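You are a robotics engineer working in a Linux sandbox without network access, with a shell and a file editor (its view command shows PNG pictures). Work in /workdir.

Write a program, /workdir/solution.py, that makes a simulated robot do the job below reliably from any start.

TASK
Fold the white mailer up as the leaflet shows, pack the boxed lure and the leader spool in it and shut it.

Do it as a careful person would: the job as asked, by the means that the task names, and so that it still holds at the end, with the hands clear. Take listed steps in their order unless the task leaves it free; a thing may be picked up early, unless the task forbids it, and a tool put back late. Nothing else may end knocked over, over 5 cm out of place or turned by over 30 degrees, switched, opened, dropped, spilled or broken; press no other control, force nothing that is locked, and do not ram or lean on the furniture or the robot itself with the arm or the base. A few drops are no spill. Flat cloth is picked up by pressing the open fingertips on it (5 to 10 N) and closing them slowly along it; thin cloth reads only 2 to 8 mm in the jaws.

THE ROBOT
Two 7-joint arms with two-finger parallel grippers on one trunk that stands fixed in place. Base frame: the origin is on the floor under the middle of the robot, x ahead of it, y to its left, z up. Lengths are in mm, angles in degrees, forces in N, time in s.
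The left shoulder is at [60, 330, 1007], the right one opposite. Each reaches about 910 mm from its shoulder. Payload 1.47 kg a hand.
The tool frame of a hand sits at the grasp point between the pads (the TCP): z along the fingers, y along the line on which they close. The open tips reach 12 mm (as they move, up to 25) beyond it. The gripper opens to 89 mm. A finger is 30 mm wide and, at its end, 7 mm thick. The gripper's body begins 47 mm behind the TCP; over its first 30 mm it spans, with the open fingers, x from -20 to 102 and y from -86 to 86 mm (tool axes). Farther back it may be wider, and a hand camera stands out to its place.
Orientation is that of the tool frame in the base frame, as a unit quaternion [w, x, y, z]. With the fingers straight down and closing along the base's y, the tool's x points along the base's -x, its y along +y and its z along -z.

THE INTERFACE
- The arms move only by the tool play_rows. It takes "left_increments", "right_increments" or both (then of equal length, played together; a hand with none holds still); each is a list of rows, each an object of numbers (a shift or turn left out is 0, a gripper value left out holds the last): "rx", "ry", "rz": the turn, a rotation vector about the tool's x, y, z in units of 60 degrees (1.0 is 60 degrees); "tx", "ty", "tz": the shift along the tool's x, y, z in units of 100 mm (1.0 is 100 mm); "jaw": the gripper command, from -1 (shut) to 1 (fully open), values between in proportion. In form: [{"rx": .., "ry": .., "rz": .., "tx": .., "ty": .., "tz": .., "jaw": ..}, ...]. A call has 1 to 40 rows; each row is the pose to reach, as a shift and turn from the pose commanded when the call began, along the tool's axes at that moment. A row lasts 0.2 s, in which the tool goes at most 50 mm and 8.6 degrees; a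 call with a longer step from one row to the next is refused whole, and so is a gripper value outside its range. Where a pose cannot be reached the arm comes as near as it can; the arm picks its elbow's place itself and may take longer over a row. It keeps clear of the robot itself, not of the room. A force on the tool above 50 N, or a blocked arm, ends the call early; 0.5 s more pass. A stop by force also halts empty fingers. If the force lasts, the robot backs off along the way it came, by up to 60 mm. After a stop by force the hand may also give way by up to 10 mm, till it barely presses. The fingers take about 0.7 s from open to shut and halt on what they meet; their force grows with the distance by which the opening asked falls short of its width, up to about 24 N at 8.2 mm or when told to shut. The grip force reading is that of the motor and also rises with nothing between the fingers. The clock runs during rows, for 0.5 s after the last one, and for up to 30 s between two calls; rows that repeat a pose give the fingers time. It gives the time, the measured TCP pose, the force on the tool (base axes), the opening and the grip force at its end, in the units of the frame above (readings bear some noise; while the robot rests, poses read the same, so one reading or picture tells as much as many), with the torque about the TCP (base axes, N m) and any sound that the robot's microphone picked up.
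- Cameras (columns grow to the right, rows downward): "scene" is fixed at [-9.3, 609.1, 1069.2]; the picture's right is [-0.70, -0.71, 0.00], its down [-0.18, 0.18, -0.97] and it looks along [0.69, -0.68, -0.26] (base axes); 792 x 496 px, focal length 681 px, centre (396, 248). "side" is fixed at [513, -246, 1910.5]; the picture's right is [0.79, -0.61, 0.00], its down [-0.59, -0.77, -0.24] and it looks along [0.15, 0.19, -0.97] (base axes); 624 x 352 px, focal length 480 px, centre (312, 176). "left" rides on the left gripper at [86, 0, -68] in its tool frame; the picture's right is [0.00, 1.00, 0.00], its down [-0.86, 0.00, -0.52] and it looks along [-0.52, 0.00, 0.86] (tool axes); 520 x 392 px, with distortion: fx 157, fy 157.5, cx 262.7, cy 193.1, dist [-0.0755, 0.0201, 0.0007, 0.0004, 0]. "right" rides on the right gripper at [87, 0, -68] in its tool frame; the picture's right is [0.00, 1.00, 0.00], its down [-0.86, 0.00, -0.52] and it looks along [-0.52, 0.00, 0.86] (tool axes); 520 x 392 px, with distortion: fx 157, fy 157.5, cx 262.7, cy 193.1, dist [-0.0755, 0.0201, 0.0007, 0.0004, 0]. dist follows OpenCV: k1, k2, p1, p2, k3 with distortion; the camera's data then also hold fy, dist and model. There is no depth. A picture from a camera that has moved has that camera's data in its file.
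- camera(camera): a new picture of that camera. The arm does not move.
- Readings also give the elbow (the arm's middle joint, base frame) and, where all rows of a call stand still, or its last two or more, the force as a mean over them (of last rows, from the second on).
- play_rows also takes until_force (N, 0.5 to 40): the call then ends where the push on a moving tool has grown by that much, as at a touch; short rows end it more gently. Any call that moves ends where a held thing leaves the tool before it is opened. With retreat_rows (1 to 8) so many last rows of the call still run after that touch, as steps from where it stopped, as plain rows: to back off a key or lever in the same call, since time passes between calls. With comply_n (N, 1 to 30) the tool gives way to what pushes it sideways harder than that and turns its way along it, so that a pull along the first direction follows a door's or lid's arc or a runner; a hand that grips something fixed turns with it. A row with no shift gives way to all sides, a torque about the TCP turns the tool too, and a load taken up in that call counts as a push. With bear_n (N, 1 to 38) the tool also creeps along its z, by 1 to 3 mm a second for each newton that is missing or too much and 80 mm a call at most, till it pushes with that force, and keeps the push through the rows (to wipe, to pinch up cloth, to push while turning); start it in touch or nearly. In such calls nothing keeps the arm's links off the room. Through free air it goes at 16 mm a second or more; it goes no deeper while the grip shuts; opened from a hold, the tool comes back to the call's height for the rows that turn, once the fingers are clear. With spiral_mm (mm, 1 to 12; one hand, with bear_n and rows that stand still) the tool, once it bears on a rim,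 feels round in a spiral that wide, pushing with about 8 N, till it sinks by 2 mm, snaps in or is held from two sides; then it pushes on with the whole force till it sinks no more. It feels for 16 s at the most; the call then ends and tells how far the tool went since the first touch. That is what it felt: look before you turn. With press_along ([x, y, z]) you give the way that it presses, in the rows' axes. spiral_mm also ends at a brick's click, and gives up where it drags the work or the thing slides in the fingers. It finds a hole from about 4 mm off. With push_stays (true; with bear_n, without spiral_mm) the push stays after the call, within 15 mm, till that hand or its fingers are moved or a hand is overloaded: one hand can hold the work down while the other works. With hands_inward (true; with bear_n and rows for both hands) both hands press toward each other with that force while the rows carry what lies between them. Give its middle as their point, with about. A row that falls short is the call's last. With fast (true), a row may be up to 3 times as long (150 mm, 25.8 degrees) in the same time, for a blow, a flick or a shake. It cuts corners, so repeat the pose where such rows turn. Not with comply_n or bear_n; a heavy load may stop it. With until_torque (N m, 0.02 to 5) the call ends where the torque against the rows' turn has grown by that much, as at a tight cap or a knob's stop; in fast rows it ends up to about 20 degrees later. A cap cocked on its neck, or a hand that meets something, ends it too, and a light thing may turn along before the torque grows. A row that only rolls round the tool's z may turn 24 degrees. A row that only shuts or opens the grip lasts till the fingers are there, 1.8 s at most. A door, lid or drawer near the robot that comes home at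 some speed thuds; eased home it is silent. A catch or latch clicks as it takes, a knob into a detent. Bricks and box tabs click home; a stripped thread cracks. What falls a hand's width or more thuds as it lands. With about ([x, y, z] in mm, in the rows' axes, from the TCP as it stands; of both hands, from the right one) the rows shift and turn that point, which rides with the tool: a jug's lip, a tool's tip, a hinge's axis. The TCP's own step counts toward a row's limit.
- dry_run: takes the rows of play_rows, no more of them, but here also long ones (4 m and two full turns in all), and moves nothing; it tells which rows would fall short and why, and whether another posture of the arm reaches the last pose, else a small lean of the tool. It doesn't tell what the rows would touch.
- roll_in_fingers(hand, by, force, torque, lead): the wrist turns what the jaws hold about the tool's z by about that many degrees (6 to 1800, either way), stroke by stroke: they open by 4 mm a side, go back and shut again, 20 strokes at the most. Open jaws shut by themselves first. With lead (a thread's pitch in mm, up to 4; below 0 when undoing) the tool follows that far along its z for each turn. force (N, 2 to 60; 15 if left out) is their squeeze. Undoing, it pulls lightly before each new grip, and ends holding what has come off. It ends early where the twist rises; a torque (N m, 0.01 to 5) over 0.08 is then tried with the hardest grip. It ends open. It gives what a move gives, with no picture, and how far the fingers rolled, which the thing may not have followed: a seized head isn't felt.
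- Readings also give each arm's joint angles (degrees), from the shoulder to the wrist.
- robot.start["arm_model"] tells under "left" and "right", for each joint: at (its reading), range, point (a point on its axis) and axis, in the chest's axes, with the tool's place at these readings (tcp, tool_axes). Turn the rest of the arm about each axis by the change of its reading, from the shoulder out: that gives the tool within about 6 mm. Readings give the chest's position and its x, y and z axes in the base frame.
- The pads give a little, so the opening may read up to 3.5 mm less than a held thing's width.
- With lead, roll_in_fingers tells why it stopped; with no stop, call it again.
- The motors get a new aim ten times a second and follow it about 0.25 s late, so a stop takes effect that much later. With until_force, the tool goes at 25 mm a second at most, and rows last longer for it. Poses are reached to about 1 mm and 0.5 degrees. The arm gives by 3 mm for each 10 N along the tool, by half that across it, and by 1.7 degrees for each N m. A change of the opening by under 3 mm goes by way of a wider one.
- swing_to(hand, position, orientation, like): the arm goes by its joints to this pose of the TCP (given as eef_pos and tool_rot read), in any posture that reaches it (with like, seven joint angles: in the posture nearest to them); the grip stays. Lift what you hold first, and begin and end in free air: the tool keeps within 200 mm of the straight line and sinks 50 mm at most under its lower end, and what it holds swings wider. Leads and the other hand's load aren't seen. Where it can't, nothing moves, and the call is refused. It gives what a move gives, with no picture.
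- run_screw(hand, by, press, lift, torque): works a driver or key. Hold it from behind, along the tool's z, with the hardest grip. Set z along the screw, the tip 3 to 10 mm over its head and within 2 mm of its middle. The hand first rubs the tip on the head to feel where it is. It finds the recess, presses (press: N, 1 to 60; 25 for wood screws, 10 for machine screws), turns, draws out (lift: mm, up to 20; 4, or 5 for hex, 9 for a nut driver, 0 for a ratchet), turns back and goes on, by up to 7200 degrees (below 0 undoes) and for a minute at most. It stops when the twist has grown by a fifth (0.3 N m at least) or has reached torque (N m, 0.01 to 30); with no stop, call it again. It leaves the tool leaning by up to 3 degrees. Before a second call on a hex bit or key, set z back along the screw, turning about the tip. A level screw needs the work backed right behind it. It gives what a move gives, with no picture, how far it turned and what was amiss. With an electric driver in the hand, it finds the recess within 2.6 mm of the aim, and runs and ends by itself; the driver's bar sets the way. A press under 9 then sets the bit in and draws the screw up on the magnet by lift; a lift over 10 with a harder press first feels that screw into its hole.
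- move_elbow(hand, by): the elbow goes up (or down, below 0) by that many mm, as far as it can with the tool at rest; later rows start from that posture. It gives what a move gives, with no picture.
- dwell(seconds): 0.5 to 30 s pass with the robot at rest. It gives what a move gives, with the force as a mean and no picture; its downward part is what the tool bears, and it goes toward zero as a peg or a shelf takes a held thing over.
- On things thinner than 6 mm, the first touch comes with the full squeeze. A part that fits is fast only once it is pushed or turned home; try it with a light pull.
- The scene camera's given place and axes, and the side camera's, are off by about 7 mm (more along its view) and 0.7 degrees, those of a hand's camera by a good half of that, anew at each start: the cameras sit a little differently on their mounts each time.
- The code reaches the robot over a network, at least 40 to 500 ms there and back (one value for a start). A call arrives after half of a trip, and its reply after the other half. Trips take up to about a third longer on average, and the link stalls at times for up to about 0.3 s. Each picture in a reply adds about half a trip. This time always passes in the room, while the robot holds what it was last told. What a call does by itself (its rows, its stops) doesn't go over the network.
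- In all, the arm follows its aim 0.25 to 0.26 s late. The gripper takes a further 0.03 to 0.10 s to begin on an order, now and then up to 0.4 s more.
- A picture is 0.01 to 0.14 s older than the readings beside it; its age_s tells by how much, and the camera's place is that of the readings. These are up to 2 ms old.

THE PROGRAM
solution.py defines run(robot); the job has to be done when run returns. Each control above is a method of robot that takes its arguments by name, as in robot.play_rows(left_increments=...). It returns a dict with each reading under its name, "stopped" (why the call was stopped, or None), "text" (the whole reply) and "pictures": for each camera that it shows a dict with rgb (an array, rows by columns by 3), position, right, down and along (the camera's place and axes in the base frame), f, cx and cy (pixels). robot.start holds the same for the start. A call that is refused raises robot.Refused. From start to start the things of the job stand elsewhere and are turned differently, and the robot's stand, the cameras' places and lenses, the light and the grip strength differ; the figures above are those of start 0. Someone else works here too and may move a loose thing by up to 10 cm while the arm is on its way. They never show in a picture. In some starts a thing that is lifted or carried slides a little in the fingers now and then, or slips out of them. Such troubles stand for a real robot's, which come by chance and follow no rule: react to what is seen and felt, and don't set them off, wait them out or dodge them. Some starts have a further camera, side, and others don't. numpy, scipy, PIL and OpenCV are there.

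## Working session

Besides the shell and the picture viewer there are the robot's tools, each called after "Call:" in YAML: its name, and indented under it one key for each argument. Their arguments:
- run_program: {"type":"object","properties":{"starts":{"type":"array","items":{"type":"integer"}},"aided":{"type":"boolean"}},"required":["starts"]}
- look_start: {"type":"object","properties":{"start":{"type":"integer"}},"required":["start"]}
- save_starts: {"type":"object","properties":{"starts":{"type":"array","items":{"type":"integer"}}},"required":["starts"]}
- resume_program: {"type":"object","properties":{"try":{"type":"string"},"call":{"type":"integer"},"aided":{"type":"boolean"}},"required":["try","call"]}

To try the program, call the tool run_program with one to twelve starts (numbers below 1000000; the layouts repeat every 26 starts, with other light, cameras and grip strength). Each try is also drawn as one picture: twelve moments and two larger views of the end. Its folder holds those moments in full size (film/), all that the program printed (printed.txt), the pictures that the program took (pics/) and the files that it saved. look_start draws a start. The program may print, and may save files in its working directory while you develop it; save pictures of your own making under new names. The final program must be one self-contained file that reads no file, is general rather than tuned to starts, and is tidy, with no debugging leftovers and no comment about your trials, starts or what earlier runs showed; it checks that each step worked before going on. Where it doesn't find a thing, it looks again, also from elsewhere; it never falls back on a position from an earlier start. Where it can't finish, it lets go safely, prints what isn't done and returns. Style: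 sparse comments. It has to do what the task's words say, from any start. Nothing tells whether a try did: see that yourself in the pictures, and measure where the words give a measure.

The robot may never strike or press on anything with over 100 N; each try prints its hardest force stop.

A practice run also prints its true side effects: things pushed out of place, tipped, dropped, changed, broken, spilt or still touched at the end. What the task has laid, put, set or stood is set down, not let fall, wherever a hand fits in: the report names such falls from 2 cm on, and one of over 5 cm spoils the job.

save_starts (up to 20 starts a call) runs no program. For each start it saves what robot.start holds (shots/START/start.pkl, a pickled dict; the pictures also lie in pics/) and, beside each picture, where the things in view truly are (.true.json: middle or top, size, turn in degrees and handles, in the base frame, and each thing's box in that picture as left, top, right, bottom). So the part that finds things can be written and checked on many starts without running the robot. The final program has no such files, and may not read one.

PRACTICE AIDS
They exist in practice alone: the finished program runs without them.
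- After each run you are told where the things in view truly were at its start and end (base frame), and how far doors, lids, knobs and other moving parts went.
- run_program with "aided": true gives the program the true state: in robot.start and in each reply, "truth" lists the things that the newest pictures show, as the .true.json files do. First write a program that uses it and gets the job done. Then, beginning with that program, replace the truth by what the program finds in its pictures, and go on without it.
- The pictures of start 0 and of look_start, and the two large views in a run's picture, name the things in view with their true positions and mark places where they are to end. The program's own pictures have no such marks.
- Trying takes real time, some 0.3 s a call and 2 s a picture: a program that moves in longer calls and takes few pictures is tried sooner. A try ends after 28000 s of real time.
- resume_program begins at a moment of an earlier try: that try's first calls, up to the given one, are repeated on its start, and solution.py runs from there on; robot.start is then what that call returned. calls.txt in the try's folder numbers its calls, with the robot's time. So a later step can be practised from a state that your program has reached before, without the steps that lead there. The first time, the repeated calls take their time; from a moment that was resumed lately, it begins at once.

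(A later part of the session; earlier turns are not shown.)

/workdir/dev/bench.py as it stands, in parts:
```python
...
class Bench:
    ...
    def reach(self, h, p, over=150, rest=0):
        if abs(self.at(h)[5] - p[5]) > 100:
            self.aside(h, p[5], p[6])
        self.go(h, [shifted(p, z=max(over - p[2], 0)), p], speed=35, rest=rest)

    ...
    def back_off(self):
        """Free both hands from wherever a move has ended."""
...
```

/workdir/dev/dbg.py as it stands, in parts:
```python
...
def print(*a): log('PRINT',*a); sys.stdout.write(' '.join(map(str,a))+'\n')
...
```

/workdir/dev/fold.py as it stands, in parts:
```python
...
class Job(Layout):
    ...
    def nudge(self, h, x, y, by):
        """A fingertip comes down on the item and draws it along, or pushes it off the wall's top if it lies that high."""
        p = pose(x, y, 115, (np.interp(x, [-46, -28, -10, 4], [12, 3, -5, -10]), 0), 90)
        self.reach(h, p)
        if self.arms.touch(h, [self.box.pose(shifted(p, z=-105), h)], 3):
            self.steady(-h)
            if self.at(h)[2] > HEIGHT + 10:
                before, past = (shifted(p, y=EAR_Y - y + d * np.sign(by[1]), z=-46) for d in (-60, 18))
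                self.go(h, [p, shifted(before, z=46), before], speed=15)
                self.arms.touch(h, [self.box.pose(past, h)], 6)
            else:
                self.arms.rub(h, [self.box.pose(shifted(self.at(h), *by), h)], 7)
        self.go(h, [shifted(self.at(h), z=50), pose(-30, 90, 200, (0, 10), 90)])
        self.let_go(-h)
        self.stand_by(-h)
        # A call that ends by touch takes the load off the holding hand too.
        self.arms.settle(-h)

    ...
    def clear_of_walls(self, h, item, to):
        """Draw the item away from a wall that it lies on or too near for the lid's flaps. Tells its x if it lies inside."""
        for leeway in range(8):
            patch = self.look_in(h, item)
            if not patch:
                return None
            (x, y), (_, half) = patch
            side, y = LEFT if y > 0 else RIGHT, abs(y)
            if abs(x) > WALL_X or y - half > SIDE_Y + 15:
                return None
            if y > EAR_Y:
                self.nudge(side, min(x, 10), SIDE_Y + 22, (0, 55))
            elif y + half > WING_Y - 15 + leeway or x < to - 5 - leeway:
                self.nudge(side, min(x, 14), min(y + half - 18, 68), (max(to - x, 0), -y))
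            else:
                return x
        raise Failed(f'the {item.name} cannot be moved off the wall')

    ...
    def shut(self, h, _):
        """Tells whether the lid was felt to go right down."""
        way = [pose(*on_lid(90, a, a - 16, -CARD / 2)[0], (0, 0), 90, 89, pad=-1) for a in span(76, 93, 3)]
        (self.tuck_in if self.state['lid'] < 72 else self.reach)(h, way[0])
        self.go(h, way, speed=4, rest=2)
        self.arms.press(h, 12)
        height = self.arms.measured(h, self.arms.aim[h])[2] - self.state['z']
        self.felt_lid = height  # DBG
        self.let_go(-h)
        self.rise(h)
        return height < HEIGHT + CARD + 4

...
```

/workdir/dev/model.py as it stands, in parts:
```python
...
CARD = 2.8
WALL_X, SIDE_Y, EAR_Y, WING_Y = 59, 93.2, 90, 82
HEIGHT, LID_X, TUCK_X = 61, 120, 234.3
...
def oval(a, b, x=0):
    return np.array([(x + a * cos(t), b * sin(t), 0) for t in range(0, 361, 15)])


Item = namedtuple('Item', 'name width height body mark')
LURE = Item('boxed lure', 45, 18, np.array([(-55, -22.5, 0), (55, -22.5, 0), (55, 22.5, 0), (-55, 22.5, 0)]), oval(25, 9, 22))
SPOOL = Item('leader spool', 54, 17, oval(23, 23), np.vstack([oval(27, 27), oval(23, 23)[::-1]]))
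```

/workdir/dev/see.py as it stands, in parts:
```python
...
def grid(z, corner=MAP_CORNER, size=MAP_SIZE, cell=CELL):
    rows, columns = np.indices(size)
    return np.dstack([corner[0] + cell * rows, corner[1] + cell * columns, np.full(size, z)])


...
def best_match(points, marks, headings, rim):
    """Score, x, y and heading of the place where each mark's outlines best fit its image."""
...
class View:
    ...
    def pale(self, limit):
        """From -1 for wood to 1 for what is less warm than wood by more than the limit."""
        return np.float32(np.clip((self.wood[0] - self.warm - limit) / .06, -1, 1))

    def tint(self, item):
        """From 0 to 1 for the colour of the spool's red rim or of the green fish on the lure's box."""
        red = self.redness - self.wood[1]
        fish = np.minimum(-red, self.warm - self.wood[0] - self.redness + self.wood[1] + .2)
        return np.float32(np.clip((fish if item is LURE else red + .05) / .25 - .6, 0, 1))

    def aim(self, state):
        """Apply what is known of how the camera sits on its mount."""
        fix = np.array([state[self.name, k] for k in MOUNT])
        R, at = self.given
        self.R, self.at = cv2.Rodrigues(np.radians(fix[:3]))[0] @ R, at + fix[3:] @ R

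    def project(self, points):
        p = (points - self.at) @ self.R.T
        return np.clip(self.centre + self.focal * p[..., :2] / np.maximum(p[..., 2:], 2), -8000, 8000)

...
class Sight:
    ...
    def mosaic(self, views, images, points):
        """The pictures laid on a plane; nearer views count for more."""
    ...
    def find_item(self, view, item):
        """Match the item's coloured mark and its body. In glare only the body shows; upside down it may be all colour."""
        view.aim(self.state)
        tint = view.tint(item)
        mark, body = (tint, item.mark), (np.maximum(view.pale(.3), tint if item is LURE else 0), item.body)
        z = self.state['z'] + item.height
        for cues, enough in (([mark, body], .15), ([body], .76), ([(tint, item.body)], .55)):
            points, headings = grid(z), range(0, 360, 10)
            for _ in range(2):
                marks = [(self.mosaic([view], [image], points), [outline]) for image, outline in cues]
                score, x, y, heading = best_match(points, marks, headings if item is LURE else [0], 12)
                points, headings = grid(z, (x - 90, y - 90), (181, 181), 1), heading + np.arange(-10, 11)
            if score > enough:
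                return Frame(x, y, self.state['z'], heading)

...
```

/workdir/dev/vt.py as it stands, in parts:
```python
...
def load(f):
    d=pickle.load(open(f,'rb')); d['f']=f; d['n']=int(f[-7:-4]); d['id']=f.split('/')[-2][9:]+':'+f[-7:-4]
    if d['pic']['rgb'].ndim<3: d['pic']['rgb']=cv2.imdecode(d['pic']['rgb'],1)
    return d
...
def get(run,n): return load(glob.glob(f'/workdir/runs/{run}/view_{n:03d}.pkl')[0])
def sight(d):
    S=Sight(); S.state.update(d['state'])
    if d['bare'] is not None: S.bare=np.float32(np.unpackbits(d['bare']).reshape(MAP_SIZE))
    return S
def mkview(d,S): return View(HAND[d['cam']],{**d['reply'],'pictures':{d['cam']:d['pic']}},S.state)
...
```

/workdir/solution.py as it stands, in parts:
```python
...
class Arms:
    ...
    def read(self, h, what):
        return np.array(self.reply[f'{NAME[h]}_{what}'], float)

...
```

View /workdir/runs/068_start276/film.png

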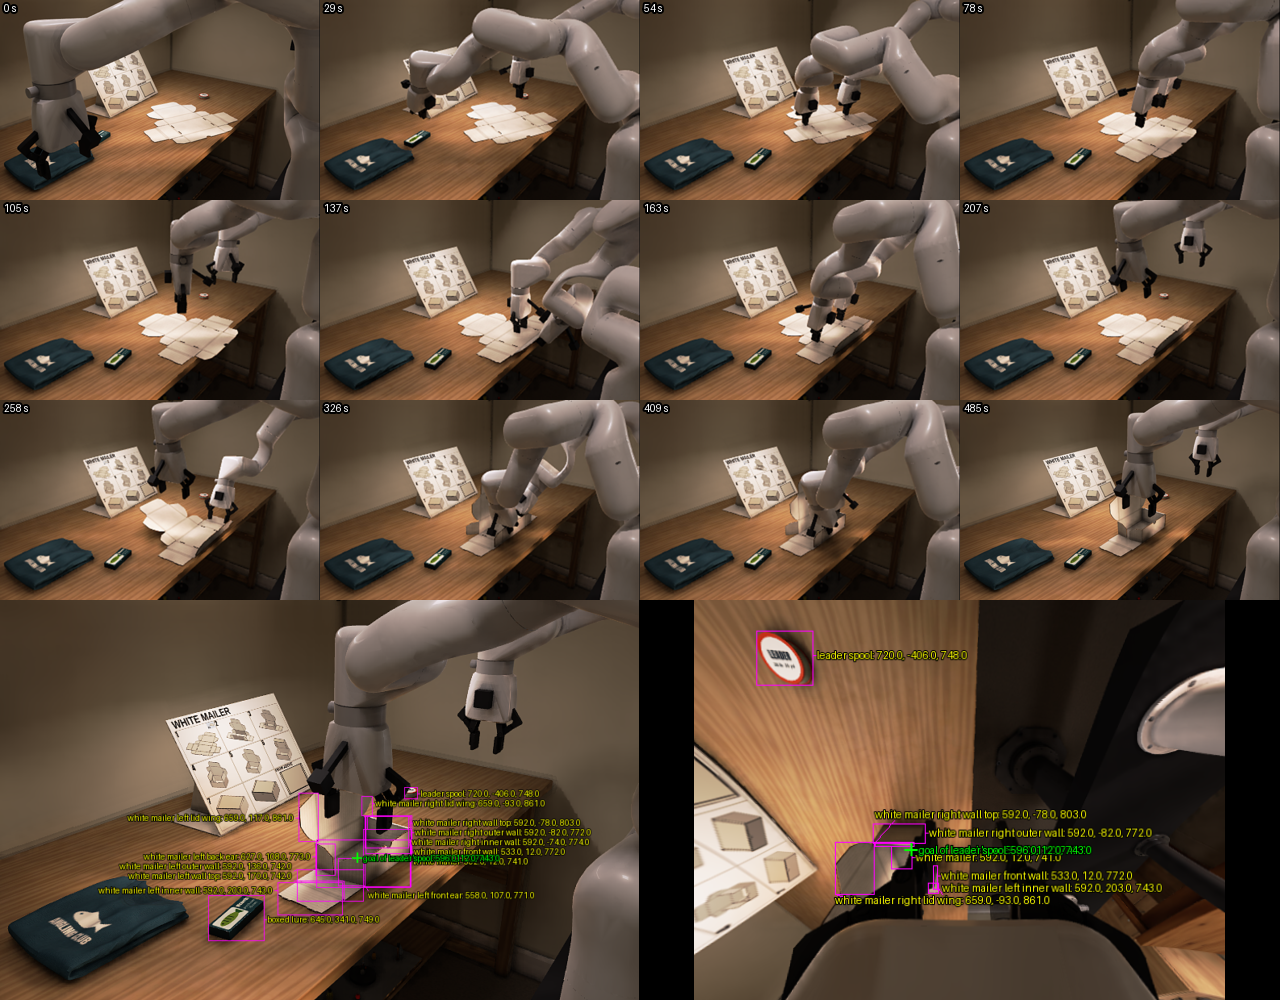

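```bash
cd /workdir/dev; cat sheet.py | head -12; cat > /tmp/e.py <<'E'
import sys; sys.path.insert(0,'/workdir/dev')
from vt import *
def scores(S,v,item):
    v.aim(S.state); tint=v.tint(item); z=S.state['z']+item.height; out=[]
    mark, body = (tint, item.mark), (np.maximum(v.pale(.3), tint if item is LURE else 0), item.body)
    for cues in ([mark,body],[body],[(tint,item.body)],[(tint,oval(28,28))]):
        points=grid(z)
        for _ in range(2):
            marks=[(S.mosaic([v],[im],points),[o]) for im,o in cues]
            sc,x,y,hd=best_match(points,marks,[0],12); points=grid(z,(x-90,y-90),(181,181),1)
        out.append(f'{sc:.2f} {x:.0f} {y:.0f}')
    return out
ims=[]
for run,ns in (('068_start283',(363,366,368,375,381,384,387)),('068_start277',())):
  for n in ns:
    d=get(run,n); S=sight(d); v=mkview(d,S); c=d['T']['leader spool']['centre']; print(n,d['cam'],c,scores(S,v,SPOOL))
    u=np.int32(v.project(np.array(c,float))); x0,y0=np.clip(u-60,0,[400,272])
    ims.append(np.vstack([np.uint8(v.rgb[y0:y0+120,x0:x0+120]),np.uint8(np.dstack([v.tint(SPOOL),v.tint(SPOOL),v.clear*.5])[y0:y0+120,x0:x0+120]*255)]))
cv2.imwrite('/tmp/e.png',cv2.resize(np.hstack(ims)[...,::-1],None,fx=1.6,fy=1.6))
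E
python /tmp/e.py; sed -n '/DROP leader/,$p' ../runs/068_start281/log.txt | cut -c1-150 | head -30
```

```text
import sys,pickle,glob,cv2,numpy as np
def sheet(ims,cols,name,labels=None):
    h=max(i.shape[0] for i in ims); w=max(i.shape[1] for i in ims)
    rows=(len(ims)+cols-1)//cols
    S=np.zeros((rows*h,cols*w,3),np.uint8)
    for k,i in enumerate(ims):
        i=np.ascontiguousarray(i if i.ndim==3 else np.dstack([i]*3)).copy()
        if labels: cv2.putText(i,str(labels[k]),(4,14),0,.5,(255,255,0),1)
        S[k//cols*h:k//cols*h+i.shape[0],k%cols*w:k%cols*w+i.shape[1]]=i
    cv2.imwrite(name,S[...,::-1])
if __name__=='__main__':
    fs=sorted(glob.glob(sys.argv[1])); a,b=int(sys.argv[2]),int(sys.argv[3]); fs=fs[a:b]
363 right [571.0, -203.0, 748.0] ['0.00 352 348', '0.57 769 407', '0.51 564 -212', '0.83 569 -204']
366 right [571.0, -203.0, 748.0] ['0.01 402 -250', '0.43 250 -502', '0.63 565 -208', '0.90 570 -206']
368 right [571.0, -203.0, 748.0] ['0.02 295 129', '0.51 656 -22', '0.59 568 -206', '0.94 571 -204']
375 right [567.0, -300.0, 748.0] ['0.02 390 -33', '0.45 245 483', '0.54 576 -300', '0.90 568 -301']
381 right [567.0, -300.0, 748.0] ['0.01 380 372', '0.60 769 403', '0.53 557 -303', '0.87 565 -301']
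384 right [567.0, -300.0, 748.0] ['0.01 337 -261', '0.54 953 -769', '0.53 572 -297', '0.89 566 -301']
387 right [567.0, -300.0, 748.0] ['0.00 545 -37', '0.46 832 -697', '0.49 555 -299', '0.82 564 -299']
X 9 DROP leader spool 135 -> [ -23.1 -135.4    8.3] yaw 140 tilt 0
[351] _go:8<put_in r[0.1 0.1 0.1]w63
[352] _go:8<put_in r[0.3 0.  0.5]w63
[355] _go:8<reach r[1.  0.4 0. ]w79
[357] _go:8<reach r[0.4 0.3 0.1]w89
[358] LOOK r True 0.94 107 0.3s err [-1.2  1.8 -0.4] [587.9  24.    0.2]
X  patch spool r [ -23. -138.] [29. 28.] true [ -22.4 -139.     8.3] yaw 140 tilt 0
X  patch spool r [ -23. -140.] [31. 34.] true [ -22.4 -139.     8.3] yaw 140 tilt 0
   item leader spool l False None true ([566.0, -115.0, 748.0], 140.0)
   item leader spool r False [ 564. -117.] 0 true ([566.0, -115.0, 748.0], 140.0)
[361] BERTH leader spool [ 564.  -292.   739.7]
[364] drag:7<park r[-0.1  0.1  0.7]w0
   item leader spool r False [ 566. -116.] 0 true ([566.0, -115.0, 748.0], 140.0)
[366] drag:12<park r[-0.6  0.3  1. ]w0
  [367] STOP stopped in row 5 (right hand): the force on the tool changed by as much as was asked; the commanded pose now l
[367] touch:2<drag r[-0.3 -0.6  0.6]w0
[368] press:6<drag r[ 0.6 -0.1  2.2]w0
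[369] press:6<drag r[ 0.2 -0.3  3.2]w0
[370] drag:15<park r[ 0.3 -0.5  0. ]w0
[371] drag:17<park r[ 0.3  0.5 -0.3]w0
   item leader spool r False [ 566. -117.] 0 true ([566.0, -115.0, 748.0], 140.0)
[372] BERTH leader spool [ 564.  -292.   739.7]
[373] drag:7<park r[ 0.7 -0.4 -0.2]w0
   item leader spool r False [ 566. -116.] 0 true ([566.0, -115.0, 748.0], 140.0)
[375] drag:12<park r[0.  0.  0.5]w0
  [376] STOP stopped in row 4 (right hand): the force on the tool changed by as much as was asked; the commanded pose now l
[376] touch:2<drag r[-0.4  0.  -0.6]w0
[377] press:6<drag r[ 0.3 -0.1  2.7]w0
[378] press:6<drag r[ 0.6 -0.   3.6]w0
[379] drag:15<park r[-0.2  0.   0.2]w0 M[590, 19, 741, -1, 0]
```

View /tmp/e.png

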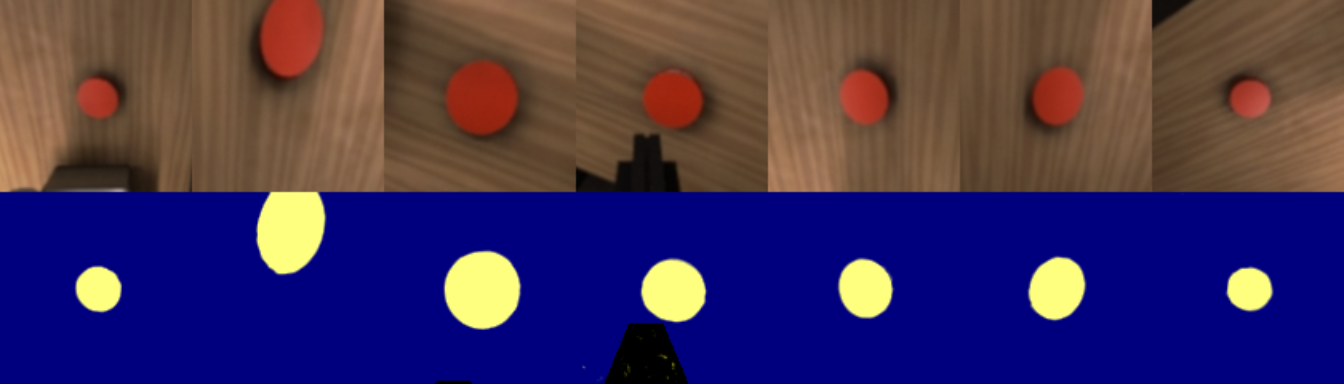

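```bash
cd /workdir/dev; python - <<'E'
def sub(f,a,b):
    s=open(f).read(); assert s.count(a)==1,(f,a); open(f,'w').write(s.replace(a,b))
sub('model.py',"""Item = namedtuple('Item', 'name width height body mark')
LURE = Item('boxed lure', 45, 18, np.array([(-55, -22.5, 0), (55, -22.5, 0), (55, 22.5, 0), (-55, 22.5, 0)]), oval(25, 9, 22))
SPOOL = Item('leader spool', 54, 17, oval(23, 23), np.vstack([oval(27, 27), oval(23, 23)[::-1]]))""",
"""Item = namedtuple('Item', 'name width height body mark underside')
LURE_BOX = np.array([(-55, -22.5, 0), (55, -22.5, 0), (55, 22.5, 0), (-55, 22.5, 0)])
LURE = Item('boxed lure', 45, 18, LURE_BOX, oval(25, 9, 22), LURE_BOX)
SPOOL = Item('leader spool', 54, 17, oval(23, 23), np.vstack([oval(27, 27), oval(23, 23)[::-1]]), oval(28, 28))""")
sub('see.py',"([(tint, item.body)], .55)","([(tint, item.underside)], .65)")
sub('fold.py',"y - half > SIDE_Y + 15:","y - half > SIDE_Y + 35:")
sub('fold.py',"self.nudge(side, min(x, 10), SIDE_Y + 22, (0, 55))","self.nudge(side, min(x, 10), max(y - half, SIDE_Y) + 22, (0, 55))")
sub('fold.py',"x < to - 5 - leeway","x < to - 3 - leeway")
sub('fold.py',"return height < HEIGHT + CARD + 4","return height < HEIGHT + 4")
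sub('bench.py',"""> 20:
            self.reach(h, p)
""","""> 20:
            try:
                self.reach(h, p)
            except Failed:
                self.back_off()
                self.reach(h, p)
""")
E
cat > /tmp/e.py <<'E'
import sys; sys.path.insert(0,'/workdir/dev')
from vt import *
from multiprocessing import Pool
cv2.setNumThreads(1)
def one(f):
    d=load(f); S=sight(d)
    try: v=mkview(d,S)
    except Failed: return
    if 'leader spool' not in d['T']: return
    c=d['T']['leader spool']['centre']; v.aim(S.state); tint=v.tint(SPOOL); z=S.state['z']+17; points=grid(z)
    for _ in range(2):
        sc,x,y,hd=best_match(points,[(S.mosaic([v],[tint],points),SPOOL.underside)],[0],12); points=grid(z,(x-90,y-90),(181,181),1)
    return sc,d['id'],np.hypot(x-c[0],y-c[1]),x,y
fs=[f for r in sorted(glob.glob('/workdir/runs/06[0-48]_*')) for f in sorted(glob.glob(r+'/view_*.pkl'))[:4]]
with Pool(4) as p: R=[r for r in p.map(one,fs) if r]
print(len(R)); 
for r in sorted(R)[::-1][:6]: print(r)
E
timeout 300 python /tmp/e.py; ./mk; cd ..; python -c "
import ast;ast.parse(open('solution.py').read())
exec(open('solution.py').read())"; grep -c DBG solution.py; wc solution.py; diff final_065.py solution.py | grep -c '^[<>]'
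```

```text
0
 1398  8384 66672 solution.py
154
multiprocessing.pool.RemoteTraceback: 
"""
Traceback (most recent call last):
  File "/tmp/e.py", line 12, in one
    sc,x,y,hd=best_match(points,[(S.mosaic([v],[tint],points),SPOOL.underside)],[0],12); points=grid(z,(x-90,y-90),(181,181),1)
              ~~~~~~~~~~^^^^^^^^^^^^^^^^^^^^^^^^^^^^^^^^^^^^^^^^^^^^^^^^^^^^^^^^^^^^^^^
  File "<string>", line 86, in best_match
  File "<string>", line 74, in stencil
  File "<string>", line 74, in <genexpr>
numpy.exceptions.AxisError: axis 1 is out of bounds for array of dimension 1
"""

The above exception was the direct cause of the following exception:

Traceback (most recent call last):
  File "/tmp/e.py", line 15, in <module>
    with Pool(4) as p: R=[r for r in p.map(one,fs) if r]
                                     ~~~~~^^^^^^^^
numpy.exceptions.AxisError: axis 1 is out of bounds for array of dimension 1
```

```bash
cd /workdir/dev; sed -i 's/,SPOOL.underside)\]/,[SPOOL.underside])]/' /tmp/e.py; cat >> /tmp/e.py <<'E'
for n in (363,366,368,375,381,384,387):
    d=get('068_start283',n); S=sight(d); f=S.find_item(mkview(d,S),SPOOL); print(n,f and f.origin,d['T']['leader spool']['centre'])
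E
timeout 400 python /tmp/e.py 2>&1 | tail -16
```

```text
200
(0.283049613237381, '261:005', np.float64(5.385164807134504), 568.0, -344.0)
(0.2788589298725128, '261:005', np.float64(5.385164807134504), 568.0, -344.0)
(0.2613958418369293, '282:008', np.float64(11.661903789690601), 711.0, -228.0)
(0.25775790214538574, '282:008', np.float64(12.206555615733702), 711.0, -229.0)
(0.2556023895740509, '261:008', np.float64(1.4142135623730951), 572.0, -347.0)
(0.25124919414520264, '261:008', np.float64(1.4142135623730951), 572.0, -347.0)
363 [ 569.  -204.   739.8] [571.0, -203.0, 748.0]
366 [ 570.  -206.   739.8] [571.0, -203.0, 748.0]
368 [ 571.  -204.   739.8] [571.0, -203.0, 748.0]
375 [ 568.  -301.   739.8] [567.0, -300.0, 748.0]
381 [ 565.  -301.   739.8] [567.0, -300.0, 748.0]
384 [ 566.  -301.   739.8] [567.0, -300.0, 748.0]
387 [ 564.  -299.   739.8] [567.0, -300.0, 748.0]
```

```bash
cd /workdir/dev; ./mk; cp ../solution.py ../cand_069.py; for f in core model see bench ready fold; do cp $f.py ${f}_069.py; done; grep -nE "DBG|pickle|open\(|truth|log\(" ../solution.py | grep -v np.log
```

```text
(no output)
```

Call:
run_program:
  starts: [308,309,310,311,312,313,314,315,316,317,318,319]

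```text
start 308: the program ran to its end; ended at 756 s after 325 calls; force stops 0; side effects: none; picture: runs/069_start308/film.png
truly, at the start (base frame, mm): white mailer middle [579.0, 60.0, 741.0], turned -95.0 degrees; boxed lure middle [778.0, 314.0, 749.0], turned -4.0 degrees; white mailer inside top [582.0, 59.0, 743.0], turned -95.0 degrees; leader spool middle [721.0, -222.0, 748.0], turned 112.0 degrees
truly, at the end (base frame, mm): white mailer middle [545.0, 9.0, 741.0], turned -91.0 degrees; boxed lure middle [577.0, 9.0, 752.0], turned 89.0 degrees; white mailer inside top [549.0, 9.0, 743.0], turned -91.0 degrees; leader spool middle [522.0, 8.0, 751.0], turned 152.0 degrees; white mailer right wall top middle [544.0, -81.0, 803.0], turned to 81.2 degrees (shut 90.0, open 0.0); white mailer left wall top middle [546.0, 99.0, 803.0], turned to 81.0 degrees (shut 90.0, open 0.0); white mailer right outer wall middle [544.0, -85.0, 772.0], turned to 89.6 degrees (shut 90.0, open 0.0); white mailer left outer wall middle [546.0, 102.0, 772.0], turned to 89.6 degrees (shut 90.0, open 0.0); white mailer right lid wing middle [544.0, -68.0, 778.0], turned to 101.7 degrees (shut 90.0, open 0.0); white mailer right inner wall middle [544.0, -77.0, 774.0], turned to 98.1 degrees (shut 90.0, open 0.0); white mailer left lid wing middle [546.0, 86.0, 778.0], turned to 103.0 degrees (shut 90.0, open 0.0); white mailer left inner wall middle [546.0, 95.0, 774.0], turned to 98.2 degrees (shut 90.0, open 0.0); white mailer right front ear middle [511.0, -81.0, 771.0], turned to 89.5 degrees (shut 90.0, open 0.0); white mailer left front ear middle [512.0, 99.0, 771.0], turned to 89.5 degrees (shut 90.0, open 0.0); white mailer right back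 ear middle [576.0, -81.0, 770.0], turned to 89.5 degrees (shut 90.0, open 0.0); white mailer left back ear middle [578.0, 99.0, 770.0], turned to 89.5 degrees (shut 90.0, open 0.0)
truly, parts that move: white mailer left front ear turns from 90 (shut) to 0 (open) degrees: -0 at the start, -1.3 to 148 on the way, 89.5 at the end; white mailer left wall top turns from 90 (shut) to 0 (open) degrees: 0 at the start, 0 to 95.6 on the way, 81 at the end; white mailer left inner wall turns from 90 (shut) to 0 (open) degrees: 0 at the start, -1.7 to 100.7 on the way, 98.2 at the end; white mailer left outer wall turns from 90 (shut) to 0 (open) degrees: -0 at the start, -0 to 90.4 on the way, 89.6 at the end; white mailer front wall turns from 90 (shut) to 0 (open) degrees: 0 at the start, 0 to 132.9 on the way, 89.1 at the end; white mailer left back ear turns from 90 (shut) to 0 (open) degrees: 0 at the start, -74.4 to 143.3 on the way, 89.5 at the end; white mailer back wall turns from 90 (shut) to 0 (open) degrees: -0 at the start, -0 to 161.3 on the way, 91.3 at the end; white mailer left lid wing turns from 90 (shut) to 0 (open) degrees: 0 at the start, -0.6 to 172 on the way, 103 at the end
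The mailer is folded, packed and shut.

start 309: the program ran to its end; ended at 825 s after 333 calls; force stops 0; side effects: none; picture: runs/069_start309/film.png
truly, at the start (base frame, mm): white mailer middle [572.0, 48.0, 741.0], turned -94.0 degrees; boxed lure middle [781.0, 262.0, 749.0], turned 99.0 degrees; white mailer inside top [576.0, 47.0, 743.0], turned -94.0 degrees; leader spool middle [652.0, -338.0, 748.0], turned 86.0 degrees
truly, at the end (base frame, mm): white mailer middle [543.0, 10.0, 741.0], turned -90.0 degrees; boxed lure middle [573.0, 9.0, 752.0], turned 89.0 degrees; white mailer inside top [547.0, 10.0, 743.0], turned -90.0 degrees; leader spool middle [518.0, 10.0, 751.0], turned 125.0 degrees; white mailer right wall top middle [542.0, -81.0, 803.0], turned to 80.4 degrees (shut 90.0, open 0.0); white mailer left wall top middle [544.0, 100.0, 803.0], turned to 80.5 degrees (shut 90.0, open 0.0); white mailer right outer wall middle [542.0, -84.0, 772.0], turned to 89.6 degrees (shut 90.0, open 0.0); white mailer right lid wing middle [542.0, -68.0, 778.0], turned to 101.9 degrees (shut 90.0, open 0.0); white mailer right inner wall middle [542.0, -77.0, 774.0], turned to 98.9 degrees (shut 90.0, open 0.0); white mailer left outer wall middle [544.0, 103.0, 772.0], turned to 89.6 degrees (shut 90.0, open 0.0); white mailer left lid wing middle [544.0, 87.0, 778.0], turned to 101.8 degrees (shut 90.0, open 0.0); white mailer left inner wall middle [544.0, 96.0, 774.0], turned to 98.7 degrees (shut 90.0, open 0.0); white mailer right front ear middle [509.0, -80.0, 771.0], turned to 89.5 degrees (shut 90.0, open 0.0); white mailer right back ear middle [574.0, -81.0, 770.0], turned to 89.5 degrees (shut 90.0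, open 0.0); white mailer left front ear middle [510.0, 100.0, 771.0], turned to 89.5 degrees (shut 90.0, open 0.0); white mailer left back ear middle [576.0, 100.0, 770.0], turned to 89.5 degrees (shut 90.0, open 0.0)
truly, parts that move: white mailer left front ear turns from 90 (shut) to 0 (open) degrees: -0 at the start, -0 to 146.1 on the way, 89.5 at the end; white mailer left inner wall turns from 90 (shut) to 0 (open) degrees: 0 at the start, -1.5 to 109.1 on the way, 98.7 at the end; white mailer left wall top turns from 90 (shut) to 0 (open) degrees: 0 at the start, 0 to 97.6 on the way, 80.5 at the end; white mailer left outer wall turns from 90 (shut) to 0 (open) degrees: -0 at the start, -0 to 90.4 on the way, 89.6 at the end; white mailer front wall turns from 90 (shut) to 0 (open) degrees: 0 at the start, 0 to 132.2 on the way, 89.1 at the end; white mailer left back ear turns from 90 (shut) to 0 (open) degrees: 0 at the start, -74.9 to 144.7 on the way, 89.5 at the end; white mailer back wall turns from 90 (shut) to 0 (open) degrees: -0 at the start, -0 to 161.4 on the way, 91.3 at the end; white mailer left lid wing turns from 90 (shut) to 0 (open) degrees: 0 at the start, -0.8 to 172 on the way, 101.8 at the end
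The mailer is folded, packed and shut.

start 310: the program ran to its end; ended at 755 s after 324 calls; force stops 0; side effects: none; picture: runs/069_start310/film.png
truly, at the start (base frame, mm): white mailer middle [595.0, 76.0, 741.0], turned -110.0 degrees; boxed lure middle [843.0, 331.0, 749.0], turned -83.0 degrees; white mailer inside top [599.0, 75.0, 743.0], turned -110.0 degrees; leader spool middle [661.0, -277.0, 748.0], turned 81.0 degrees; white mailer right inner wall middle [529.0, -103.0, 741.0], turned to 0.0 degrees (shut 90.0, open 0.0); white mailer right wall top middle [541.0, -72.0, 741.0], turned to 0.0 degrees (shut 90.0, open 0.0); white mailer right back ear middle [638.0, -63.0, 741.0], turned to 0.0 degrees (shut 90.0, open 0.0); white mailer right outer wall middle [552.0, -40.0, 741.0], turned to -0.0 degrees (shut 90.0, open 0.0); white mailer right lid wing middle [726.0, -83.0, 741.0], turned to 0.0 degrees (shut 90.0, open 0.0); white mailer right front ear middle [472.0, -3.0, 741.0], turned to -0.0 degrees (shut 90.0, open 0.0); white mailer back wall middle [679.0, 45.0, 741.0], turned to -0.0 degrees (shut 90.0, open 0.0); white mailer lid middle [761.0, 15.0, 741.0], turned to -0.0 degrees (shut 90.0, open 0.0); white mailer front wall middle [511.0, 107.0, 741.0], turned to 0.0 degrees (shut 90.0, open 0.0); white mailer tuck flap middle [841.0, -14.0, 741.0], turned to -0.0 degrees (shut 90.0, open 0.0); white mailer left back ear middle [718.0, 155.0, 741.0], turned to 0.0 degrees (shut 90.0, open 0.0); white mailer left lid wing middle [798.0, 113.0, 741.0], turned to 0.0 degrees (shut 90.0, open 0.0)
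truly, at the end (base frame, mm): white mailer middle [546.0, 7.0, 741.0], turned -91.0 degrees; boxed lure middle [577.0, 9.0, 752.0], turned -91.0 degrees; white mailer inside top [550.0, 7.0, 743.0], turned -91.0 degrees; leader spool middle [522.0, 7.0, 751.0], turned 118.0 degrees; white mailer left wall top middle [547.0, 98.0, 803.0], turned to 79.9 degrees (shut 90.0, open 0.0); white mailer right wall top middle [544.0, -83.0, 803.0], turned to 80.9 degrees (shut 90.0, open 0.0); white mailer left outer wall middle [547.0, 101.0, 772.0], turned to 89.6 degrees (shut 90.0, open 0.0); white mailer right outer wall middle [544.0, -86.0, 772.0], turned to 89.6 degrees (shut 90.0, open 0.0); white mailer left inner wall middle [547.0, 94.0, 774.0], turned to 99.3 degrees (shut 90.0, open 0.0); white mailer left lid wing middle [547.0, 84.0, 778.0], turned to 102.9 degrees (shut 90.0, open 0.0); white mailer right lid wing middle [545.0, -70.0, 778.0], turned to 102.9 degrees (shut 90.0, open 0.0); white mailer right inner wall middle [544.0, -79.0, 774.0], turned to 98.4 degrees (shut 90.0, open 0.0); white mailer left front ear middle [514.0, 98.0, 771.0], turned to 89.5 degrees (shut 90.0, open 0.0); white mailer right front ear middle [511.0, -82.0, 771.0], turned to 89.5 degrees (shut 90.0, open 0.0); white mailer left back ear middle [579.0, 97.0, 770.0], turned to 89.5 degrees (shut 90.0, open 0.0); white mailer right back ear middle [576.0, -83.0, 770.0], turned to 89.5 degrees (shut 90.0, open 0.0)
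truly, parts that move: white mailer right inner wall turns from 90 (shut) to 0 (open) degrees: 0 at the start, -0.4 to 107.3 on the way, 98.4 at the end; white mailer right wall top turns from 90 (shut) to 0 (open) degrees: 0 at the start, -0.7 to 97.3 on the way, 80.9 at the end; white mailer right back ear turns from 90 (shut) to 0 (open) degrees: 0 at the start, -74.6 to 143.3 on the way, 89.5 at the end; white mailer right outer wall turns from 90 (shut) to 0 (open) degrees: -0 at the start, -0 to 90.4 on the way, 89.6 at the end; white mailer right lid wing turns from 90 (shut) to 0 (open) degrees: 0 at the start, 0 to 172 on the way, 102.9 at the end; white mailer right front ear turns from 90 (shut) to 0 (open) degrees: -0 at the start, -0.1 to 147.9 on the way, 89.5 at the end; white mailer back wall turns from 90 (shut) to 0 (open) degrees: -0 at the start, -0 to 161.3 on the way, 91.3 at the end; white mailer lid turns from 90 (shut) to 0 (open) degrees: -0 at the start, -3 to 91.1 on the way, 91 at the end
The mailer is folded, packed and shut.

start 311: the program ran to its end; ended at 829 s after 363 calls; force stops 0; side effects: none; picture: runs/069_start311/film.png
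truly, at the start (base frame, mm): white mailer middle [579.0, 94.0, 741.0], turned -79.0 degrees; boxed lure middle [688.0, 445.0, 749.0], turned -16.0 degrees; white mailer inside top [582.0, 95.0, 743.0], turned -79.0 degrees; leader spool middle [667.0, -257.0, 748.0], turned 63.0 degrees; white mailer right front ear middle [514.0, -37.0, 741.0], turned to -0.0 degrees (shut 90.0, open 0.0); white mailer front wall middle [491.0, 77.0, 741.0], turned to 0.0 degrees (shut 90.0, open 0.0); white mailer right outer wall middle [602.0, -28.0, 741.0], turned to -0.0 degrees (shut 90.0, open 0.0); white mailer right wall top middle [609.0, -61.0, 741.0], turned to 0.0 degrees (shut 90.0, open 0.0); white mailer right inner wall middle [615.0, -94.0, 741.0], turned to 0.0 degrees (shut 90.0, open 0.0); white mailer left front ear middle [470.0, 191.0, 741.0], turned to -0.0 degrees (shut 90.0, open 0.0); white mailer right back ear middle [687.0, -3.0, 741.0], turned to 0.0 degrees (shut 90.0, open 0.0)
truly, at the end (base frame, mm): white mailer middle [543.0, 8.0, 741.0], turned -91.0 degrees; boxed lure middle [575.0, 7.0, 752.0], turned 89.0 degrees; white mailer inside top [547.0, 8.0, 743.0], turned -91.0 degrees; leader spool middle [521.0, 7.0, 751.0], turned 101.0 degrees; white mailer left wall top middle [544.0, 98.0, 803.0], turned to 81.0 degrees (shut 90.0, open 0.0); white mailer right wall top middle [542.0, -82.0, 803.0], turned to 80.3 degrees (shut 90.0, open 0.0); white mailer left outer wall middle [544.0, 101.0, 772.0], turned to 89.6 degrees (shut 90.0, open 0.0); white mailer right outer wall middle [542.0, -86.0, 772.0], turned to 89.6 degrees (shut 90.0, open 0.0); white mailer left lid wing middle [544.0, 85.0, 778.0], turned to 101.8 degrees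 (shut 90.0, open 0.0); white mailer left inner wall middle [544.0, 94.0, 774.0], turned to 98.2 degrees (shut 90.0, open 0.0); white mailer right lid wing middle [542.0, -69.0, 778.0], turned to 101.8 degrees (shut 90.0, open 0.0); white mailer right inner wall middle [542.0, -78.0, 774.0], turned to 99.0 degrees (shut 90.0, open 0.0); white mailer left front ear middle [511.0, 98.0, 771.0], turned to 89.5 degrees (shut 90.0, open 0.0); white mailer left back ear middle [576.0, 98.0, 770.0], turned to 89.5 degrees (shut 90.0, open 0.0); white mailer right front ear middle [509.0, -82.0, 771.0], turned to 89.5 degrees (shut 90.0, open 0.0); white mailer right back ear middle [574.0, -83.0, 770.0], turned to 89.5 degrees (shut 90.0, open 0.0)
truly, parts that move: white mailer right front ear turns from 90 (shut) to 0 (open) degrees: -0 at the start, -0.2 to 148.1 on the way, 89.5 at the end; white mailer front wall turns from 90 (shut) to 0 (open) degrees: 0 at the start, 0 to 133.1 on the way, 89.1 at the end; white mailer right outer wall turns from 90 (shut) to 0 (open) degrees: -0 at the start, -0 to 91 on the way, 89.6 at the end; white mailer right wall top turns from 90 (shut) to 0 (open) degrees: 0 at the start, -0.7 to 93.1 on the way, 80.3 at the end; white mailer right inner wall turns from 90 (shut) to 0 (open) degrees: 0 at the start, -0.7 to 109.5 on the way, 99 at the end; white mailer left front ear turns from 90 (shut) to 0 (open) degrees: -0 at the start, -0 to 145.5 on the way, 89.5 at the end; white mailer right back ear turns from 90 (shut) to 0 (open) degrees: 0 at the start, -74.1 to 143.8 on the way, 89.5 at the end; white mailer left wall top turns from 90 (shut) to 0 (open) degrees: 0 at the start, 0 to 91.8 on the way, 81 at the end
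The mailer is folded, packed and shut.

start 312: the program ran to its end; ended at 843 s after 333 calls; force stops 0; side effects: none; picture: runs/069_start312/film.png
truly, at the start (base frame, mm): white mailer middle [568.0, 0.0, 741.0], turned -65.0 degrees; boxed lure middle [649.0, 284.0, 749.0], turned 15.0 degrees; white mailer inside top [572.0, 2.0, 743.0], turned -65.0 degrees; leader spool middle [753.0, -236.0, 748.0], turned 122.0 degrees; white mailer left inner wall middle [488.0, 174.0, 741.0], turned to 0.0 degrees (shut 90.0, open 0.0); white mailer left wall top middle [502.0, 143.0, 741.0], turned to 0.0 degrees (shut 90.0, open 0.0); white mailer right front ear middle [536.0, -142.0, 741.0], turned to -0.0 degrees (shut 90.0, open 0.0); white mailer left outer wall middle [516.0, 113.0, 741.0], turned to -0.0 degrees (shut 90.0, open 0.0); white mailer right inner wall middle [648.0, -173.0, 741.0], turned to 0.0 degrees (shut 90.0, open 0.0); white mailer right wall top middle [634.0, -143.0, 741.0], turned to 0.0 degrees (shut 90.0, open 0.0); white mailer left front ear middle [439.0, 69.0, 741.0], turned to -0.0 degrees (shut 90.0, open 0.0); white mailer right outer wall middle [620.0, -113.0, 741.0], turned to -0.0 degrees (shut 90.0, open 0.0); white mailer left back ear middle [599.0, 142.0, 741.0], turned to 0.0 degrees (shut 90.0, open 0.0); white mailer front wall middle [487.0, -37.0, 741.0], turned to 0.0 degrees (shut 90.0, open 0.0); white mailer right back ear middle [697.0, -68.0, 741.0], turned to 0.0 degrees (shut 90.0, open 0.0); white mailer left lid wing middle [686.0, 170.0, 741.0], turned to 0.0 degrees (shut 90.0, open 0.0)
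truly, at the end (base frame, mm): white mailer middle [543.0, 8.0, 741.0], turned -91.0 degrees; boxed lure middle [576.0, 6.0, 752.0], turned 89.0 degrees; white mailer inside top [547.0, 8.0, 743.0], turned -91.0 degrees; leader spool middle [520.0, 8.0, 751.0], turned 161.0 degrees; white mailer right wall top middle [542.0, -82.0, 803.0], turned to 82.4 degrees (shut 90.0, open 0.0); white mailer left wall top middle [544.0, 99.0, 803.0], turned to 80.2 degrees (shut 90.0, open 0.0); white mailer right outer wall middle [542.0, -85.0, 772.0], turned to 89.6 degrees (shut 90.0, open 0.0); white mailer left outer wall middle [544.0, 102.0, 772.0], turned to 89.6 degrees (shut 90.0, open 0.0); white mailer right lid wing middle [542.0, -68.0, 778.0], turned to 102.9 degrees (shut 90.0, open 0.0); white mailer right inner wall middle [542.0, -78.0, 773.0], turned to 96.9 degrees (shut 90.0, open 0.0); white mailer left inner wall middle [544.0, 95.0, 774.0], turned to 99.0 degrees (shut 90.0, open 0.0); white mailer left lid wing middle [544.0, 85.0, 778.0], turned to 102.9 degrees (shut 90.0, open 0.0); white mailer right front ear middle [509.0, -81.0, 771.0], turned to 89.5 degrees (shut 90.0, open 0.0); white mailer right back ear middle [574.0, -82.0, 770.0], turned to 89.5 degrees (shut 90.0, open 0.0); white mailer left front ear middle [510.0, 99.0, 771.0], turned to 89.5 degrees (shut 90.0, open 0.0); white mailer left back ear middle [576.0, 98.0, 770.0], turned to 89.5 degrees (shut 90.0, open 0.0)
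truly, parts that move: white mailer left inner wall turns from 90 (shut) to 0 (open) degrees: 0 at the start, -0.8 to 110.3 on the way, 99 at the end; white mailer left wall top turns from 90 (shut) to 0 (open) degrees: 0 at the start, 0 to 93.6 on the way, 80.2 at the end; white mailer right front ear turns from 90 (shut) to 0 (open) degrees: -0 at the start, -0.1 to 149.2 on the way, 89.5 at the end; white mailer left outer wall turns from 90 (shut) to 0 (open) degrees: -0 at the start, -0 to 90.4 on the way, 89.6 at the end; white mailer right inner wall turns from 90 (shut) to 0 (open) degrees: 0 at the start, -1.5 to 99.5 on the way, 96.9 at the end; white mailer right wall top turns from 90 (shut) to 0 (open) degrees: 0 at the start, -0.7 to 96.2 on the way, 82.4 at the end; white mailer left front ear turns from 90 (shut) to 0 (open) degrees: -0 at the start, -0 to 144.3 on the way, 89.5 at the end; white mailer right outer wall turns from 90 (shut) to 0 (open) degrees: -0 at the start, -0 to 90.4 on the way, 89.6 at the end
The mailer is folded, packed and shut.

start 313: the program ran to its end; ended at 776 s after 314 calls; force stops 0; side effects: none; picture: runs/069_start313/film.png
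truly, at the start (base frame, mm): white mailer middle [579.0, -59.0, 741.0], turned -63.0 degrees; boxed lure middle [621.0, 326.0, 749.0], turned -151.0 degrees; white mailer inside top [583.0, -58.0, 743.0], turned -63.0 degrees; leader spool middle [573.0, -346.0, 748.0], turned -125.0 degrees; white mailer left inner wall middle [492.0, 111.0, 741.0], turned to 0.0 degrees (shut 90.0, open 0.0); white mailer left front ear middle [448.0, 4.0, 741.0], turned to -0.0 degrees (shut 90.0, open 0.0); white mailer left wall top middle [507.0, 81.0, 741.0], turned to 0.0 degrees (shut 90.0, open 0.0); white mailer left outer wall middle [523.0, 51.0, 741.0], turned to -0.0 degrees (shut 90.0, open 0.0); white mailer front wall middle [500.0, -100.0, 741.0], turned to 0.0 degrees (shut 90.0, open 0.0); white mailer right front ear middle [554.0, -203.0, 741.0], turned to -0.0 degrees (shut 90.0, open 0.0); white mailer left back ear middle [605.0, 84.0, 741.0], turned to 0.0 degrees (shut 90.0, open 0.0); white mailer right outer wall middle [636.0, -170.0, 741.0], turned to -0.0 degrees (shut 90.0, open 0.0); white mailer right wall top middle [651.0, -200.0, 741.0], turned to 0.0 degrees (shut 90.0, open 0.0); white mailer right inner wall middle [667.0, -230.0, 741.0], turned to 0.0 degrees (shut 90.0, open 0.0); white mailer back wall middle [659.0, -19.0, 741.0], turned to -0.0 degrees (shut 90.0, open 0.0); white mailer left lid wing middle [691.0, 115.0, 741.0], turned to 0.0 degrees (shut 90.0, open 0.0)
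truly, at the end (base frame, mm): white mailer middle [543.0, 8.0, 741.0], turned -90.0 degrees; boxed lure middle [575.0, 8.0, 752.0], turned -92.0 degrees; white mailer inside top [547.0, 8.0, 743.0], turned -90.0 degrees; leader spool middle [519.0, 8.0, 751.0], turned -85.0 degrees; white mailer right wall top middle [542.0, -82.0, 803.0], turned to 81.1 degrees (shut 90.0, open 0.0); white mailer left wall top middle [543.0, 98.0, 803.0], turned to 80.8 degrees (shut 90.0, open 0.0); white mailer right outer wall middle [542.0, -85.0, 772.0], turned to 89.6 degrees (shut 90.0, open 0.0); white mailer right lid wing middle [542.0, -69.0, 778.0], turned to 102.9 degrees (shut 90.0, open 0.0); white mailer right inner wall middle [542.0, -78.0, 774.0], turned to 98.1 degrees (shut 90.0, open 0.0); white mailer left outer wall middle [543.0, 102.0, 772.0], turned to 89.6 degrees (shut 90.0, open 0.0); white mailer right front ear middle [509.0, -82.0, 771.0], turned to 89.5 degrees (shut 90.0, open 0.0); white mailer left inner wall middle [543.0, 95.0, 774.0], turned to 98.5 degrees (shut 90.0, open 0.0); white mailer left lid wing middle [543.0, 85.0, 778.0], turned to 102.9 degrees (shut 90.0, open 0.0); white mailer right back ear middle [574.0, -82.0, 770.0], turned to 89.5 degrees (shut 90.0, open 0.0); white mailer left front ear middle [510.0, 99.0, 771.0], turned to 89.5 degrees (shut 90.0, open 0.0); white mailer left back ear middle [575.0, 98.0, 770.0], turned to 89.5 degrees (shut 90.0, open 0.0)
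truly, parts that move: white mailer left inner wall turns from 90 (shut) to 0 (open) degrees: 0 at the start, -1.1 to 106.5 on the way, 98.5 at the end; white mailer left front ear turns from 90 (shut) to 0 (open) degrees: -0 at the start, -0.1 to 144.6 on the way, 89.5 at the end; white mailer left wall top turns from 90 (shut) to 0 (open) degrees: 0 at the start, 0 to 98 on the way, 80.8 at the end; white mailer left outer wall turns from 90 (shut) to 0 (open) degrees: -0 at the start, -0 to 90.4 on the way, 89.6 at the end; white mailer front wall turns from 90 (shut) to 0 (open) degrees: 0 at the start, 0 to 133.7 on the way, 89.1 at the end; white mailer right front ear turns from 90 (shut) to 0 (open) degrees: -0 at the start, -0.2 to 149.9 on the way, 89.5 at the end; white mailer left back ear turns from 90 (shut) to 0 (open) degrees: 0 at the start, -75.4 to 143.6 on the way, 89.5 at the end; white mailer right outer wall turns from 90 (shut) to 0 (open) degrees: -0 at the start, -0 to 90.4 on the way, 89.6 at the end
The mailer is folded, packed and shut.

start 314: the program ran to its end; ended at 957 s after 381 calls; force stops 0; side effects: none; picture: runs/069_start314/film.png
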